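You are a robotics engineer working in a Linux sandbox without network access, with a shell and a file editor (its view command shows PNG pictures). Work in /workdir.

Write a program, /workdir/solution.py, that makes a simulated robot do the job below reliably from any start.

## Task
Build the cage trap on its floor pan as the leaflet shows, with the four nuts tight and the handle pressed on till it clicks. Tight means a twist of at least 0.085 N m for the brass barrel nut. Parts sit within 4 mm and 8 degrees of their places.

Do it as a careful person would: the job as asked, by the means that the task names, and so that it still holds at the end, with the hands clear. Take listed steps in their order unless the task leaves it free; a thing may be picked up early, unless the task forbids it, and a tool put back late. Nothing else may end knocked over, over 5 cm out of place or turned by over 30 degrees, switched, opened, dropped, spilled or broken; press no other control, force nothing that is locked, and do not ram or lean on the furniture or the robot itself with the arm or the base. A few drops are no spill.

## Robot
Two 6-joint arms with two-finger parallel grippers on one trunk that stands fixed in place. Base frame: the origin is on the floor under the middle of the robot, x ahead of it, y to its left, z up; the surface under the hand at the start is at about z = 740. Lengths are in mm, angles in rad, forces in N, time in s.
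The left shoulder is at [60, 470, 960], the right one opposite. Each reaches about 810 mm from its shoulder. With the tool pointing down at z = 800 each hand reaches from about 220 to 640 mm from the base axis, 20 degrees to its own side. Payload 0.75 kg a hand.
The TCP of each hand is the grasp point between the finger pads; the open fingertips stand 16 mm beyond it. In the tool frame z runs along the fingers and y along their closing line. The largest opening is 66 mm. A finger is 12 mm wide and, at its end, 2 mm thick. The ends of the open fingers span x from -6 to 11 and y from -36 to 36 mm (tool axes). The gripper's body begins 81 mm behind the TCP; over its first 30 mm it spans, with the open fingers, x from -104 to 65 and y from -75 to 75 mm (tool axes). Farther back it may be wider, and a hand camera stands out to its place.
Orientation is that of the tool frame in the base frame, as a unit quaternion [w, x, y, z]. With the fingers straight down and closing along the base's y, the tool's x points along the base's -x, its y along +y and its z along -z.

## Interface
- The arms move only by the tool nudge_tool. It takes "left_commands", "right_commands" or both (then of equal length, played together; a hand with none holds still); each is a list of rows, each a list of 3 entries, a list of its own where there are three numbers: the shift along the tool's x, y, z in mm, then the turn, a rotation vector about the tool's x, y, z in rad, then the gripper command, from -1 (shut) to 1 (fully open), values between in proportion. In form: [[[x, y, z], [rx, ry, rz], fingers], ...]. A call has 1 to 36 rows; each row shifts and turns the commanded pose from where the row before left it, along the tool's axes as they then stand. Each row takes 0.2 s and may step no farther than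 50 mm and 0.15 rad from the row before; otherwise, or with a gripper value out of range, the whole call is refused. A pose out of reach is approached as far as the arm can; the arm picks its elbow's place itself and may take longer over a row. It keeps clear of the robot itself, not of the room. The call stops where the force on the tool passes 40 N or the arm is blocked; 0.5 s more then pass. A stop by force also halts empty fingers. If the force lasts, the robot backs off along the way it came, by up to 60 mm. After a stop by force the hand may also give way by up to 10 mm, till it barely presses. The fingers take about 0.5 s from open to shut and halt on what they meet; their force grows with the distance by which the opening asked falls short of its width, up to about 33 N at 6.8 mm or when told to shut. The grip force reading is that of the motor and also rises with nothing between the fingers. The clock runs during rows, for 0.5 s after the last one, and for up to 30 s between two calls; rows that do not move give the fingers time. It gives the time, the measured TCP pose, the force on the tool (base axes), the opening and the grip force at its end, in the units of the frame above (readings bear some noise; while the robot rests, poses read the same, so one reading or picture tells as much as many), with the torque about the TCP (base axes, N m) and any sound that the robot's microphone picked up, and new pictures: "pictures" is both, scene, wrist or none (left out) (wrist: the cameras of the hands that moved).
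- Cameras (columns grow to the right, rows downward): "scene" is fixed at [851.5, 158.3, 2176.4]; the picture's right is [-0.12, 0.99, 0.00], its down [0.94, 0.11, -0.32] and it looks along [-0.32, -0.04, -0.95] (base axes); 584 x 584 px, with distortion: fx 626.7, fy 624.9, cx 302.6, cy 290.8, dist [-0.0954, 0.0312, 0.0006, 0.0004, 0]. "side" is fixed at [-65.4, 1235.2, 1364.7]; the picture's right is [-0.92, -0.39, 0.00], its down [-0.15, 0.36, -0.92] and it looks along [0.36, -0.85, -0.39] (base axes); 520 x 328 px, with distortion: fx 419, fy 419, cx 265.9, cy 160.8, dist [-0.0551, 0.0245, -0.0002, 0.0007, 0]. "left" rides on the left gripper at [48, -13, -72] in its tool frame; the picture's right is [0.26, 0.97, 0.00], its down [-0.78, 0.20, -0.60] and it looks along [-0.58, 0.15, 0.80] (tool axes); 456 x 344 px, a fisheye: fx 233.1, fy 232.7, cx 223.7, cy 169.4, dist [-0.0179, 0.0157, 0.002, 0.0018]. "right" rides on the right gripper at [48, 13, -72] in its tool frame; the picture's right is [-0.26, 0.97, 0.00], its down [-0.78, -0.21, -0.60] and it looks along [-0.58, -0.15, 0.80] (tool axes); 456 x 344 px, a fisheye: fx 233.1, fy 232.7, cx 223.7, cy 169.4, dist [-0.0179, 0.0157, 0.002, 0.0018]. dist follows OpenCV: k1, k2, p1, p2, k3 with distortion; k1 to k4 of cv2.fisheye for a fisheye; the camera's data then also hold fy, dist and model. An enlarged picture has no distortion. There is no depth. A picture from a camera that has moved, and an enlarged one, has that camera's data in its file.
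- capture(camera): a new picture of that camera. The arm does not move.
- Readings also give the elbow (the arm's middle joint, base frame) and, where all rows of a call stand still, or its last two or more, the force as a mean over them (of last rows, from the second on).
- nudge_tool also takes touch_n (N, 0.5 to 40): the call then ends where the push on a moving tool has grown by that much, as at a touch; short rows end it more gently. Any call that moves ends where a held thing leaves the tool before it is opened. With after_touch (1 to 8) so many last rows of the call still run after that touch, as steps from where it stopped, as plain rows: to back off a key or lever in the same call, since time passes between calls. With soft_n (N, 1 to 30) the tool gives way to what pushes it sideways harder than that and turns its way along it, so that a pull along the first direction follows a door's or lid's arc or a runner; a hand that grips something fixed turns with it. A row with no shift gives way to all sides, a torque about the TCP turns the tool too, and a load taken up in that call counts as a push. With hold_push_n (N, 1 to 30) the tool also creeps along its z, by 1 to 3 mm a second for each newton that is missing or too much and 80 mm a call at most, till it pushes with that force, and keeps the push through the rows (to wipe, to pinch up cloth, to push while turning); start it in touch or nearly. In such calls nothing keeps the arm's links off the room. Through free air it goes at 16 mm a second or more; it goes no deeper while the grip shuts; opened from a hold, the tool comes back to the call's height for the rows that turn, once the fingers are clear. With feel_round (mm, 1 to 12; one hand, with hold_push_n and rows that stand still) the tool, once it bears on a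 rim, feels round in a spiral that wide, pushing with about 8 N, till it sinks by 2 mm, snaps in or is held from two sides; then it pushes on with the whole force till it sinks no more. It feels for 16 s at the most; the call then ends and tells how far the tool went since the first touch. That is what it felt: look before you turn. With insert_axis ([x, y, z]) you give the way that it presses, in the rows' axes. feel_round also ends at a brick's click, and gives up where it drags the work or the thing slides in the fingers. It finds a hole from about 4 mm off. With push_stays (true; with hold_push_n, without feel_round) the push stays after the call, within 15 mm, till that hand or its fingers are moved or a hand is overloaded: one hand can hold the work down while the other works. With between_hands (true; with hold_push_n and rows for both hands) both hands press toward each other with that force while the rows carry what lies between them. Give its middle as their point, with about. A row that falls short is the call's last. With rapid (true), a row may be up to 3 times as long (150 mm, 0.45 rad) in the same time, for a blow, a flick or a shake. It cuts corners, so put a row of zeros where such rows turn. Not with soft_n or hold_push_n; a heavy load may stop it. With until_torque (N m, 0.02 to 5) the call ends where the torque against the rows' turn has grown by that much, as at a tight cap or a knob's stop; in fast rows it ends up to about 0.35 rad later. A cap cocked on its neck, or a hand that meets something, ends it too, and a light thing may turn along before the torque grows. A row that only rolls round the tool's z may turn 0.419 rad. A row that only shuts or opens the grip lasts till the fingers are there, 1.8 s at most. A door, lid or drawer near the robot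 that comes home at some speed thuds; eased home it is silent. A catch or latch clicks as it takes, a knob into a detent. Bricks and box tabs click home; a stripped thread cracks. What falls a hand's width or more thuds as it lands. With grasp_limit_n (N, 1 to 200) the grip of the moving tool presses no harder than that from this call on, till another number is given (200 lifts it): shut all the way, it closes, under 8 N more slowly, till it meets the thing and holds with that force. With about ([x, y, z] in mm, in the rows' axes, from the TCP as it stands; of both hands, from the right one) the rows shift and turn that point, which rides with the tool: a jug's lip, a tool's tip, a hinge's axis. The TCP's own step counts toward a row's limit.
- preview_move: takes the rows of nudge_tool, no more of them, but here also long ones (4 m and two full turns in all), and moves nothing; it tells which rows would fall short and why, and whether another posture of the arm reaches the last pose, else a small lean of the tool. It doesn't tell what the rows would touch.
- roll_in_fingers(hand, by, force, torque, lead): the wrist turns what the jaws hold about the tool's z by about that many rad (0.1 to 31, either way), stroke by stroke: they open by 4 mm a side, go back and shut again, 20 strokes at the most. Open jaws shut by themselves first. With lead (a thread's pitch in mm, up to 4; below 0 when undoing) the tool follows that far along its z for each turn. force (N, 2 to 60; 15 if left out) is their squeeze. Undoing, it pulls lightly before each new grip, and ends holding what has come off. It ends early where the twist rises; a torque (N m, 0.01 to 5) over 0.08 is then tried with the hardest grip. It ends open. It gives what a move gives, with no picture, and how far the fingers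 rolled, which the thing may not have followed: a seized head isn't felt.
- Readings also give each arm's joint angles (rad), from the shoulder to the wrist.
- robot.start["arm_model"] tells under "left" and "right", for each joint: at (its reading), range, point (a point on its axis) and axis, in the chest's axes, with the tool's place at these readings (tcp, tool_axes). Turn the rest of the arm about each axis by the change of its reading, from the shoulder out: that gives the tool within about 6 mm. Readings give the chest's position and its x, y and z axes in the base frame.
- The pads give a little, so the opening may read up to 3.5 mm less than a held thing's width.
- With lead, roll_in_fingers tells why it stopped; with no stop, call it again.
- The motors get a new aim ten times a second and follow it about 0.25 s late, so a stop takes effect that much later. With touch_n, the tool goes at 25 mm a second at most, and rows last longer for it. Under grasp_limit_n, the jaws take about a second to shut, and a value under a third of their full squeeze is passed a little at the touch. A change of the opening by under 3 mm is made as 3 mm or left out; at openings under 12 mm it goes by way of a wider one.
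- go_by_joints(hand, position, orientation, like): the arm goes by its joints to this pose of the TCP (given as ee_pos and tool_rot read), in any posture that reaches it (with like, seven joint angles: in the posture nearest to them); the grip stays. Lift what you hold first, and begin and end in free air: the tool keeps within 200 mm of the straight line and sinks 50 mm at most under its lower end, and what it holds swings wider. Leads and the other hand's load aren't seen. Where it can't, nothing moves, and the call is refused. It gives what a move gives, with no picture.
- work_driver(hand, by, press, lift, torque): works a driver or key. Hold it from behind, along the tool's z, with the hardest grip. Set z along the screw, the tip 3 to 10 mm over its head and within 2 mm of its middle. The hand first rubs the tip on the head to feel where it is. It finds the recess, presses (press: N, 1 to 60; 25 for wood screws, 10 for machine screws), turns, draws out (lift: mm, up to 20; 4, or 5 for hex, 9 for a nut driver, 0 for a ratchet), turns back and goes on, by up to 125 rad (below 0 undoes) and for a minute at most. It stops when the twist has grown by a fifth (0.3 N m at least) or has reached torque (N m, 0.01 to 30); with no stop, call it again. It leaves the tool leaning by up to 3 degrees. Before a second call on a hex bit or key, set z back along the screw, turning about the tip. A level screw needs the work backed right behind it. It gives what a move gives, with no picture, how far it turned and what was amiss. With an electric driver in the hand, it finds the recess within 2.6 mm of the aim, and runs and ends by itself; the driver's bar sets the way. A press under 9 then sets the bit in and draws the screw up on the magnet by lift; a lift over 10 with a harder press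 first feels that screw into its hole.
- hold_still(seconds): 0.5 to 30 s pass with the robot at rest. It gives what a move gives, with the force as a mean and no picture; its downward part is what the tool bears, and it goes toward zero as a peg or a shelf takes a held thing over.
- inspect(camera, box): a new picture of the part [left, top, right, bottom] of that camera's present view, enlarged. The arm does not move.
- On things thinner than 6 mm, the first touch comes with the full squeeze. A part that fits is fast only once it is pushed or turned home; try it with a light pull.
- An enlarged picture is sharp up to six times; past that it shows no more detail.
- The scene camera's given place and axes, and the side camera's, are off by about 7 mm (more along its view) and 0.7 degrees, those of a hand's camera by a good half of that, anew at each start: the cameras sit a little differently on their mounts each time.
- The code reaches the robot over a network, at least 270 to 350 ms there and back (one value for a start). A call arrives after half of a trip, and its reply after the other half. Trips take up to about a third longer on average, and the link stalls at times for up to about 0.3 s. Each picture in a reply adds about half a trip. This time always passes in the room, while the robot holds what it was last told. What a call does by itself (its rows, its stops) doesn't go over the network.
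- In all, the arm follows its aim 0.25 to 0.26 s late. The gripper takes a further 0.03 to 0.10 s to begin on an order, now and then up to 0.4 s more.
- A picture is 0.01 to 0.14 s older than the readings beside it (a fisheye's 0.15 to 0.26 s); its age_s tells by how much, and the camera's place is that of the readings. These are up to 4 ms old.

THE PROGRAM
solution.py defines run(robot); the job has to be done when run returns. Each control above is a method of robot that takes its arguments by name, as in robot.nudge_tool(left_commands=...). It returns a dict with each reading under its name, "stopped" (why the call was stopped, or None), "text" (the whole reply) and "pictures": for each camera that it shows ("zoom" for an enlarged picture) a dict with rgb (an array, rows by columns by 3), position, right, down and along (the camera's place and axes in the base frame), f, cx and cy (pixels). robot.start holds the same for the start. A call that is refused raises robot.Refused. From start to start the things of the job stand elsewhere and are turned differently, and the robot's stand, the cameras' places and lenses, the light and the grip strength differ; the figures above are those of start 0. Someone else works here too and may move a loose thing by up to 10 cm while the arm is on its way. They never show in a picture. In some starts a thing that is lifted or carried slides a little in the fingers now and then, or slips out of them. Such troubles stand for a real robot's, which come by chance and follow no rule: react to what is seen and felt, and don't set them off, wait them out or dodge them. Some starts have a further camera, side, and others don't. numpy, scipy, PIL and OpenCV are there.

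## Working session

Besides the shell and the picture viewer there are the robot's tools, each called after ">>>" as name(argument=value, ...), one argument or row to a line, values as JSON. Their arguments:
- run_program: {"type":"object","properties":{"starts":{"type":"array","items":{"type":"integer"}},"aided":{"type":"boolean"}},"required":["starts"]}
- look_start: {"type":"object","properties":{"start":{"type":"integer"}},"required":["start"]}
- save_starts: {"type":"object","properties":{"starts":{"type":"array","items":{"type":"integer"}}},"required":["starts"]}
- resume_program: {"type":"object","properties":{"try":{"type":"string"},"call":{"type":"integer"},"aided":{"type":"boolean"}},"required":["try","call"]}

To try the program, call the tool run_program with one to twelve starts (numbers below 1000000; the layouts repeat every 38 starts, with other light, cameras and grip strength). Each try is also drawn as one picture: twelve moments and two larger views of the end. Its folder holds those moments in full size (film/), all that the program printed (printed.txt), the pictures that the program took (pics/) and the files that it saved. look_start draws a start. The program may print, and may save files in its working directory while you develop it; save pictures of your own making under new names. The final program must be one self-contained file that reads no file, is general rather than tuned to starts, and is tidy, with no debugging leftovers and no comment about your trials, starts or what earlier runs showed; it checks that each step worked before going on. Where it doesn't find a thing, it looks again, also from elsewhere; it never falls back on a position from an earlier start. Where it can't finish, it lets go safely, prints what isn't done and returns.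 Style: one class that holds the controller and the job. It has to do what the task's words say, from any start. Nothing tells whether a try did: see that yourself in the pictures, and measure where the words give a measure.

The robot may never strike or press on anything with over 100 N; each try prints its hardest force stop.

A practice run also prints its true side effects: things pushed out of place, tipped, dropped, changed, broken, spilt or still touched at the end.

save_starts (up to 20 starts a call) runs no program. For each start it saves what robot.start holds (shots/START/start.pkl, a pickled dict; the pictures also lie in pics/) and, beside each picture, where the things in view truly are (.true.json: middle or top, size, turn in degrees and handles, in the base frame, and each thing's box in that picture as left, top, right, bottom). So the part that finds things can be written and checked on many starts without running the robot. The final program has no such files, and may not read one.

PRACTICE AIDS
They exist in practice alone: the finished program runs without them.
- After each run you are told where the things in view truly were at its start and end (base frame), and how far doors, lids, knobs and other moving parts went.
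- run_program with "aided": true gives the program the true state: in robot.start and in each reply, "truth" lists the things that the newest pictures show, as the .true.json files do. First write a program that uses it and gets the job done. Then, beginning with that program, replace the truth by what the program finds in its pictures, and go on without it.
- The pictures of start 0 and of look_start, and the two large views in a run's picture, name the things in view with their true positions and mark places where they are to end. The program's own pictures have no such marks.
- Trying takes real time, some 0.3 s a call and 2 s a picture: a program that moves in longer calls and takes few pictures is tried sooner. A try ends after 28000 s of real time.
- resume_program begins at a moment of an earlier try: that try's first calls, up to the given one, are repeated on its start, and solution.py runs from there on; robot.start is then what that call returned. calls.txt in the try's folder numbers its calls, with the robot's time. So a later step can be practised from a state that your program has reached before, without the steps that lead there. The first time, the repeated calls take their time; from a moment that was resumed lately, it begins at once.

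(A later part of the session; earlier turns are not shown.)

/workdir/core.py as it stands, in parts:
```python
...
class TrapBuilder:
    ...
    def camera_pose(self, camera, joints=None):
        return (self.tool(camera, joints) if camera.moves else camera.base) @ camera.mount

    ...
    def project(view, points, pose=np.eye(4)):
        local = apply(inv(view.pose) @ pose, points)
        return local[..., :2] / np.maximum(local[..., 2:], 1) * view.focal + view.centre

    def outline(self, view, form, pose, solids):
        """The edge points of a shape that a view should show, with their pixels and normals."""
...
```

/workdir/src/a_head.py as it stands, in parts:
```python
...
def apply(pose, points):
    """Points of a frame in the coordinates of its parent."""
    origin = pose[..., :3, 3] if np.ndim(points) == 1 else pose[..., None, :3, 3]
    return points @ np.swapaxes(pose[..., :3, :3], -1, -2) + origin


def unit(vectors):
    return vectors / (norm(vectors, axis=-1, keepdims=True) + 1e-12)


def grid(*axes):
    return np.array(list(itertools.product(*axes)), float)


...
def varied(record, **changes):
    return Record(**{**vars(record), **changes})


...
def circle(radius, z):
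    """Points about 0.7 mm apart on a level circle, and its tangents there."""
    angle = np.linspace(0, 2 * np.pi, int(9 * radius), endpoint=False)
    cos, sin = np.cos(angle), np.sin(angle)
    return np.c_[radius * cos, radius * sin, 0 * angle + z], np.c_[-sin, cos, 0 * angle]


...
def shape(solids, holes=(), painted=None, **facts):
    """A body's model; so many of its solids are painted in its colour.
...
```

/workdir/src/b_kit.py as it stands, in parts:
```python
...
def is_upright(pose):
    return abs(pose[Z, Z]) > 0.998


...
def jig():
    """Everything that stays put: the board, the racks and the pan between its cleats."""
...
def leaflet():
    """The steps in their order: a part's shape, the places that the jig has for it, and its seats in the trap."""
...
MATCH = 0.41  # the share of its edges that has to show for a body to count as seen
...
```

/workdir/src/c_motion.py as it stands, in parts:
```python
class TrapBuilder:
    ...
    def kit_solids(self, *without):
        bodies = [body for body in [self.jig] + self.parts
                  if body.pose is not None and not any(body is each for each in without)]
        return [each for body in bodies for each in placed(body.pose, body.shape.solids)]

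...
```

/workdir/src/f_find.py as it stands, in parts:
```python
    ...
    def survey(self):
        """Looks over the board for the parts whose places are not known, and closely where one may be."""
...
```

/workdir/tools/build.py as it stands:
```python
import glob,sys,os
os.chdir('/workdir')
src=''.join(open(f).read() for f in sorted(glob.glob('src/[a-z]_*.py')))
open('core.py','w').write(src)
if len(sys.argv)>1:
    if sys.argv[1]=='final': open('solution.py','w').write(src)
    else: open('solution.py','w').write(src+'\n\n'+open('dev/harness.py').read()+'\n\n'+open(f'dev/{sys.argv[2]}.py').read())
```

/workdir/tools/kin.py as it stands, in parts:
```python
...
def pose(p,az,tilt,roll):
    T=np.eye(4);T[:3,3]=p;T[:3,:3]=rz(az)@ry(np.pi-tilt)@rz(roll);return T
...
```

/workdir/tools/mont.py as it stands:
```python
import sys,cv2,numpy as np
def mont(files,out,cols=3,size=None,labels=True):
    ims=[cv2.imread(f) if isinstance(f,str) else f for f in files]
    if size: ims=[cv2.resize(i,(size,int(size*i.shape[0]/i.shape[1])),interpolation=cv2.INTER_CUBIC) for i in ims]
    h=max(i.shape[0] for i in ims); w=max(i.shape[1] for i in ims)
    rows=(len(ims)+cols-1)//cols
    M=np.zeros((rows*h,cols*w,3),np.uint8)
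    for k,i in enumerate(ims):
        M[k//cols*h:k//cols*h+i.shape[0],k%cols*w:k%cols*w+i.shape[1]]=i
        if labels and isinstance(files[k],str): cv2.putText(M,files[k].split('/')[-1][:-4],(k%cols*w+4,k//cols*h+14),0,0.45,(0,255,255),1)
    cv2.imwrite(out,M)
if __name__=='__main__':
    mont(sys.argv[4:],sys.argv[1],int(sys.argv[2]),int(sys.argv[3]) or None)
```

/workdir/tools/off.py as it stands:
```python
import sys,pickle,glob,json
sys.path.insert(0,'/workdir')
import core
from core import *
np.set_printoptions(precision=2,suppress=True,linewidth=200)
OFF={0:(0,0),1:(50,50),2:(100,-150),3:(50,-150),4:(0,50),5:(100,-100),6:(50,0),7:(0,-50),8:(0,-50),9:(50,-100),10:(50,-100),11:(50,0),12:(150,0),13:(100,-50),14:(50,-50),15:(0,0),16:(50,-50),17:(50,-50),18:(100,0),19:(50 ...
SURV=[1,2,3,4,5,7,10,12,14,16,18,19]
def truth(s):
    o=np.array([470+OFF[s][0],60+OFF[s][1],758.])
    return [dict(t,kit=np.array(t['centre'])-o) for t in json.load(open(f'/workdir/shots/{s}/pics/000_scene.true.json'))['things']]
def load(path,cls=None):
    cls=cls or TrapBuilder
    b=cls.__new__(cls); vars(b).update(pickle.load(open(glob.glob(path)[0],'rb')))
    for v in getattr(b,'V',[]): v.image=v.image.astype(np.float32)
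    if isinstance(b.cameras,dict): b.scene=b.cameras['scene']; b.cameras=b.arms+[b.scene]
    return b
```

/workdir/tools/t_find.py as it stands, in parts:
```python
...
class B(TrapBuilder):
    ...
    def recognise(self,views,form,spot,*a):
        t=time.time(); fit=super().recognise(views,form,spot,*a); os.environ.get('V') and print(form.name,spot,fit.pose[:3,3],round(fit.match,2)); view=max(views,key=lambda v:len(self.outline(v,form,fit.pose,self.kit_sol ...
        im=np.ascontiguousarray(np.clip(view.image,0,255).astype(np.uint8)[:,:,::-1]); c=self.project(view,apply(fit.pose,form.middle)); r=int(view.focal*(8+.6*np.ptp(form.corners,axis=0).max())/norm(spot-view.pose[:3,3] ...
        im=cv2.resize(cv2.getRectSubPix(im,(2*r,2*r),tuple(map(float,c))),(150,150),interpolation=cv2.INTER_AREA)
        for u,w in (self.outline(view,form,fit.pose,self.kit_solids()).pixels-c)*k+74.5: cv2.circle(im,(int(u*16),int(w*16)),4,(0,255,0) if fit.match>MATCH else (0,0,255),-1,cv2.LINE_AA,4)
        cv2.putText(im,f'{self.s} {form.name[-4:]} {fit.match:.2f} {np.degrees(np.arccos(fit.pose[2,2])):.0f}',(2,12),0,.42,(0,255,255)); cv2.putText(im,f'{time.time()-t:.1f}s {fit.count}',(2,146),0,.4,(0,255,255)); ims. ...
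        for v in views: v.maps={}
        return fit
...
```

```bash
cd /workdir/tools && cat > /tmp/a.py <<'E'
from off import *
b=load('/workdir/runs/025_start20/state/*screen.pkl')
for m in b.M:
    print(m['camera'],len(m['tiles']))
    for t in m['tiles'][:5]:
        print(cv2.imdecode(t['jpg'],1).shape,t['f'],t['cx'],t['cy'],t['box'])
print([ (p.shape.name,p.pose is None) for p in b.parts])
print(vars(b).keys())
E
PYTHONPATH=$PYTHONPATH:. python3 /tmp/a.py; cd ..; sed -n 1,75p src/c_motion.py
```

```text
left 9
(456, 456, 3) 828.1 460.7 510.8 [117, 50, 221, 154]
(456, 456, 3) 904.2 466.4 118.0 [117, 142, 221, 246]
(456, 456, 3) 654.8 434.8 -187.1 [117, 234, 221, 338]
(456, 456, 3) 853.2 66.2 512.5 [209, 50, 313, 154]
(456, 456, 3) 936.4 61.5 116.9 [209, 142, 313, 246]
right 9
(456, 456, 3) 603.5 654.0 459.0 [46, 53, 150, 157]
(456, 456, 3) 664.4 674.4 120.6 [46, 145, 150, 249]
(456, 456, 3) 490.1 621.7 -149.2 [46, 237, 150, 341]
(456, 456, 3) 866.8 374.9 502.3 [138, 53, 242, 157]
(456, 456, 3) 937.5 378.6 103.5 [138, 145, 242, 249]
scene 11
(584, 584, 3) 2894.1 1030.9 650.6 [67, 143, 199, 275]
(584, 584, 3) 2909.0 1033.2 124.1 [67, 263, 199, 395]
(584, 584, 3) 2870.2 1027.8 -396.2 [67, 383, 199, 515]
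(584, 584, 3) 2939.3 510.5 653.1 [187, 143, 319, 275]
(584, 584, 3) 2952.7 511.0 122.9 [187, 263, 319, 395]
[('treadle', False), ('bait cup', True), ('bait guard', False), ('corner post', False), ('corner post', False), ('corner post', False), ('corner post', False), ('long panel', False), ('long panel', False), ('end panel', False), ('roof', False), ('nut', True), ('nut', True), ('nut', True), ('nut', True), ('handle', True), ('lever', True), ('shutter', False)]
dict_keys(['random', 'jig', 'parts', 'seats', 'scenery', 'clicked', 'searches', 'board_start', 'whim', 'daring', 'finger', 'limbs', 'arms', 'scene', 'cameras', 'reply', 'read_at', 'M'])
class TrapBuilder:
    """The controller and the job. A step that fails raises RuntimeError and is then tried again."""

    def __init__(self, robot):
        self.robot = robot
        self.random = np.random.default_rng(0)
        self.jig = Record(shape=jig(), pose=np.eye(4))
        self.parts, self.seats = [], []
        for form, homes, seats in leaflet():
            self.parts += [varied(home or site(0, 0, 0), shape=form, pose=home and home.pose, home=home, haunts=[]) for home in homes]
            self.seats += [varied(seat, shape=form, part=None, done=False, moves=0, failures=0, just_failed=False) for seat in seats]
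        self.scenery, self.clicked, self.searches = [], False, 0
        self.board_start = np.eye(4)
        self.whim = 0.0  # how much chance has a say in the choice of a grasp
        self.daring = DARING[0]
        self.finger, self.limbs = finger_skin(), [(link, skin([limb], 30)) for link, limb in LIMBS[1:]]
        *self.arms, self.scene = self.cameras = [self.new_camera(name) for name in ("left", "right", "scene")]
        self.note(robot.start)

    def new_camera(self, name):
        """A camera as the robot reports it. An arm and the camera on its hand share one record."""
        start = self.robot.start
        picture = start["pictures"][name]
        camera = Record(name=name, moves=name in ("left", "right"), lens=picture, joints=None, sightings=[],
                        nominal_base=self.picture_pose(picture), nominal_mount=np.eye(4), error=np.zeros(18),
                        doubt=np.r_[[15] * 3, [0.02] * 3, [1e-6] * 12], balance=np.ones(3))
        if camera.moves:
            camera.side = 1 if name == "left" else -1
            camera.command = self.joint_reading(camera, start)
            tool = self.shoulder(camera) @ chain(camera.command)[-1]
            camera.nominal_mount, camera.nominal_base = inv(tool) @ camera.nominal_base, self.shoulder(camera)
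            camera.doubt = np.r_[[10] * 3, [0.007] * 3, 0.015, 0.012, 0.015, 0.05, 0.04, 0.05, [4] * 3, [0.006] * 3]
            camera.jaws, camera.miss, camera.miss_doubt = WIDE, 0 * MISS_SIZE, np.diag(MISS_SIZE ** 2)
            camera.palm = palm_skin(camera.side)
            camera.held = camera.grip = camera.width = camera.skew = None
        camera.base, camera.mount, camera.zero = camera.nominal_base, camera.nominal_mount, np.zeros(6)
        camera.covariance = np.diag(camera.doubt ** 2)
        return camera

    # ------------------------------------------------------------ readings

    @staticmethod
    def picture_pose(picture):
        pose = shift(picture["position"])
        pose[:3, :3] = Rotation.from_matrix([picture[key] for key in ("right", "down", "along")]).as_matrix().T
        return pose

    def joint_reading(self, arm, reply):
        """An arm's joint angles, fused with its tool's pose since both are rounded."""
        tool = shift(reply[arm.name + "_ee_pos"])
        tool[:3, :3] = Rotation.from_quat(np.roll(reply[arm.name + "_tool_rot"], -1)).as_matrix()
        joints = np.delete(reply[arm.name + "_joint angles"], 2) * [-arm.side, 1, 1, -arm.side, 1, -arm.side]
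        frames = self.shoulder(arm) @ chain(joints)
        scale = np.repeat([100, 1], 3)
        slopes, miss = jacobian(frames) / scale, between(frames[-1], tool) / scale
        return joints + np.linalg.solve(slopes @ slopes.T + np.eye(6), slopes @ miss)

    def note(self, reply):
        self.reply, self.read_at = reply, time.process_time()
        self.clicked |= any(sound in str(reply.get("heard")) for sound in ("snap", "click"))
        for arm in self.arms:
            arm.joints, arm.opening = self.joint_reading(arm, reply), reply[arm.name + "_opening"]
            if arm.held:
                arm.held.pose = self.tool(arm) @ arm.grip

    @staticmethod
    def shoulder(arm):
        """The shoulder in the robot's base frame."""
        return shift([60, 470 * arm.side, 960])

    def other(self, arm):
        return self.arms[arm is self.arms[0]]

    @staticmethod
    def frames(arm, joints=None):
```

```bash
cd /workdir && cat > tools/emu.py <<'E'
from off import *
import time,os
OFF.update({20:(50,-50),21:(50,-50),25:(50,-50),31:(50,-50),32:(50,-50),22:(0,0),23:(50,0),24:(50,-150),28:(50,-150),26:(100,0),27:(100,-50),29:(0,-50),30:(0,-50),33:(50,-100)})
class Emu:
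    class Refused(Exception): pass
    def __init__(s,b):
        s.b=b; s.n=0; s.T={m['camera']:[dict(t,im=cv2.imdecode(t['jpg'],1)) for t in m['tiles']] for m in b.M}
    def hold_still(s,**k): return s.b.reply
    def inspect(s,camera,box):
        s.n+=1; c=next(c for c in s.b.cameras if c.name==camera); L=c.lens; N=L['rgb'].shape[1]
        p=(grid(np.linspace(box[0],box[2],9),np.linspace(box[1],box[3],9))-[L['cx'],L['cy']])/L['f']
        rd=norm(p,axis=1,keepdims=True); r=rd.copy(); k1,k2=L['dist'][:2]
        for _ in range(20): r=rd/(1+k1*r**2+k2*r**4)
        q=unit(p)*(np.tan(np.minimum(r,1.3)) if c.moves else r)
        f=N/np.ptp(q,axis=0).max(); cx,cy=N/2-f*(q.max(0)+q.min(0))/2
        u,v=np.meshgrid((np.arange(N)+.5-cx)/f,(np.arange(N)+.5-cy)/f); out=np.zeros((N,N,3),np.uint8); best=np.zeros((N,N))
        for t in s.T[camera]:
            x,y=np.float32(u*t['f']+t['cx']-.5),np.float32(v*t['f']+t['cy']-.5); H=t['im'].shape[0]
            d=np.minimum(np.minimum(x,H-1-x),np.minimum(y,H-1-y)); m=d>best
            if not m.any(): continue
            k=t['f']/f; im=cv2.GaussianBlur(t['im'],(0,0),.45*np.sqrt(k*k-1)) if k>1.15 else t['im']
            out[m]=cv2.remap(im,x,y,cv2.INTER_CUBIC)[m]; best[m]=d[m]
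        return dict(pictures=dict(zoom=dict(rgb=out,f=f,cx=cx,cy=cy)))
def emu(path,cls):
    b=load(path,cls); b.robot=Emu(b); b.note=lambda r:None
    forms={f.name:f for f,_,_ in FORMS}
    for p in b.parts+b.seats: p.shape=forms[p.shape.name]
    b.jig.shape=JIG
    for k,a in enumerate(b.arms): a.joints=b.M[k]['joints'][k]
    for k,v in dict(ghosts=[]).items(): vars(b).setdefault(k,v)
    return b
FORMS=leaflet(); JIG=jig()
E
cat > tools/t_surv.py <<'E'
from emu import *
from mont import mont
class B(TrapBuilder):
    def register(self,views):
        ok=super().register(views)
        if not ok: print('  register failed',views[0].camera.name)
        return ok
    def recognise(self,views,form,spot,*a):
        t=time.time(); fit=super().recognise(views,form,spot,*a); os.environ.get('V') and print('  ',form.name,spot,fit.pose[:3,3],round(fit.match,2),fit.count)
        view=max(views,key=lambda v:len(self.outline(v,form,fit.pose,self.kit_solids()).points))
        im=np.ascontiguousarray(np.clip(view.image,0,255).astype(np.uint8)[:,:,::-1]); c=self.project(view,apply(fit.pose,form.middle)); r=int(view.focal*(8+.6*np.ptp(form.corners,axis=0).max())/norm(spot-view.pose[:3,3])); k=150/(2*r)
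        im=cv2.resize(cv2.getRectSubPix(im,(2*r,2*r),tuple(map(float,c))),(150,150),interpolation=cv2.INTER_AREA)
        for u,w in (self.outline(view,form,fit.pose,self.kit_solids()).pixels-c)*k+74.5: cv2.circle(im,(int(u*16),int(w*16)),4,(0,255,0) if fit.match>MATCH else (0,0,255),-1,cv2.LINE_AA,4)
        cv2.putText(im,f'{self.s} {form.name[-4:]} {fit.match:.2f} {np.degrees(np.arccos(fit.pose[2,2])):.0f}',(2,12),0,.42,(0,255,255)); cv2.putText(im,f'{time.time()-t:.1f}s {fit.count} {spot[0]:.0f},{spot[1]:.0f}',(2,146),0,.4,(0,255,255))
        if os.environ.get('ALL') or not (fit.match>.6 and is_upright(fit.pose)): ims.append(im)
        return fit
ims=[]; res=pickle.load(open('/workdir/v/loose3.pkl','rb')) if os.path.exists('/workdir/v/loose3.pkl') else {}
for s in [int(a) for a in sys.argv[2:]]:
    b=emu(f'/workdir/runs/0*_start{s}/state/*screen.pkl',B); b.s=s; t=time.time()
    for p in b.parts:
        if p.shape.name in os.environ.get('LOSE','').split(',') and not any(q.pose is None and q.shape is p.shape for q in b.parts): b.parts.append(varied(p,pose=None))
    b.survey()
    print(s,round(time.time()-t,1),'pics',b.robot.n,'missing',[p.shape.name for p in b.parts if p.pose is None],flush=True)
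    res[s]=[(p.shape.name,p.pose) for p in b.parts if not p.home]
    print('   ',' '.join(f'{n[-4:]}{q[:3,3].round().astype(int).tolist()}{"" if is_upright(q) else "*"}' for n,q in res[s] if q is not None))
    pickle.dump(res[s],open(f'/workdir/v/loose_{s}.pkl','wb'))
mont(ims,f'/workdir/v/{sys.argv[1]}.png',10)
E
python3 tools/build.py; export OMP_NUM_THREADS=1; (python3 tools/t_surv.py a 20 23 24 25 26 27 > /tmp/a.txt 2>&1 & python3 tools/t_surv.py b 28 29 30 31 32 33 > /tmp/b.txt 2>&1; wait); cat /tmp/a.txt /tmp/b.txt
```

```text
20 15.4 pics 42 missing ['nut']
     cup[-189, 319, 0] nut[-226, -415, -13]* nut[-136, -395, 0] nut[-123, -268, 0] ndle[193, -217, 1]* ever[-183, -30, 0]
23 17.1 pics 33 missing ['lever']
     cup[-227, 2, -2]* nut[-138, -27, 0] nut[-132, -314, 0] nut[-45, -377, 0] nut[-102, -423, 0] ndle[-209, -223, -10]*
24 42.2 pics 51 missing ['handle']
     cup[-79, -162, 1] nut[-159, -275, 0] nut[-130, -356, 0] nut[-160, -380, 0] nut[-100, -72, 0] ever[-206, 247, -10]*
25 13.7 pics 30 missing []
     cup[-67, -159, 2] nut[-136, -295, 0] nut[-190, -428, 0] nut[-113, -406, 0] nut[-39, -393, 0] ndle[-137, -20, 0] ever[-193, -80, 0]
26 17.8 pics 33 missing []
     cup[97, -1, 0] nut[-180, -165, 0] nut[-122, -428, 0] nut[-158, -412, 0] nut[-149, -371, 0] ndle[-114, -146, 0] ever[-209, -320, -11]*
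27 13.2 pics 30 missing []
     cup[-160, 39, 0] nut[-219, -141, -14]* nut[-169, -343, 0] nut[-38, -417, 0] nut[-94, -426, 0] ndle[-145, -135, 0] ever[-165, -16, 0]
28 18.3 pics 33 missing []
     cup[-215, -60, -2]* nut[-188, -249, 0] nut[-134, -302, 0] nut[-127, -380, 0] nut[-170, -427, 0] ndle[-195, 19, 0] ever[104, 9, 0]
29 13.4 pics 30 missing []
     cup[105, 49, 0] nut[-139, -203, 0] nut[-172, -406, 0] nut[-77, -426, 0] nut[-49, -392, 0] ndle[-136, -75, 0] ever[-174, -84, 0]
30 13.7 pics 30 missing []
     cup[112, -65, 0] nut[-181, -345, 0] nut[-144, -339, 0] nut[-156, -420, 0] nut[-43, -401, 0] ndle[-180, -214, 0] ever[-132, 20, 0]
31 18.7 pics 33 missing []
     cup[-121, 43, 1] nut[-137, -374, 0] nut[-128, -295, 0] nut[-124, -137, 0] nut[-47, -348, 0] ndle[-132, -438, 0] ever[-211, -155, -10]*
32 18.6 pics 33 missing []
     cup[-144, 25, 1] nut[-154, -284, 0] nut[-154, -415, 0] nut[-136, -366, 0] nut[-196, -44, 0] ndle[81, -372, 36]* ever[-136, -210, 0]
33 14.1 pics 30 missing []
     cup[-251, 30, -2]* nut[-113, -327, 0] nut[-131, -389, 0] nut[-49, -308, 0] nut[-193, -140, 0] ndle[-120, -143, 0] ever[-145, -25, 0]
```

```bash
cd /workdir && cat > tools/top.py <<'E'
from emu import *
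from mont import mont
ims=[]
for s in [int(a) for a in sys.argv[2:]]:
    b=emu(f'/workdir/runs/0*_start{s}/state/*screen.pkl',TrapBuilder)
    pts=grid(np.arange(200,-300,-1.),np.arange(480,-500,-1.),[5]).reshape(500,-1,3)
    c=b.scene; l=apply(inv(b.camera_pose(c)),pts); out=np.zeros(pts.shape,np.uint8)
    for t in b.robot.T['scene']:
        p=np.float32(l[...,:2]/l[...,2:]*t['f']+[t['cx']-.5,t['cy']-.5]); m=((p>1)&(p<582)).all(-1); out[m]=cv2.remap(t['im'],p,None,cv2.INTER_LINEAR)[m]
    im=np.ascontiguousarray(out[:,:,::-1])
    for n,q in pickle.load(open(f'/workdir/v/loose_{s}.pkl','rb')):
        if q is not None: cv2.putText(im,n[0],(int(480-q[1,3])+10,int(200-q[0,3])-8),0,.5,(0,255,255),1)
    cv2.putText(im,str(s),(5,25),0,.8,(0,255,255),2); ims.append(im)
mont(ims,f'/workdir/v/{sys.argv[1]}.png',2)
E
python3 tools/top.py c 20 23 24 32; python3 - <<'E'
import cv2,numpy as np
a,b=cv2.imread('/workdir/v/a.png'),cv2.imread('/workdir/v/b.png'); print(a.shape,b.shape)
w=max(a.shape[1],b.shape[1]); P=lambda i:np.pad(i,((0,0),(0,w-i.shape[1]),(0,0)))
cv2.imwrite('/workdir/v/d.png',np.vstack([P(a),P(b)]))
E
```

```text
(600, 1500, 3) (450, 1500, 3)
```

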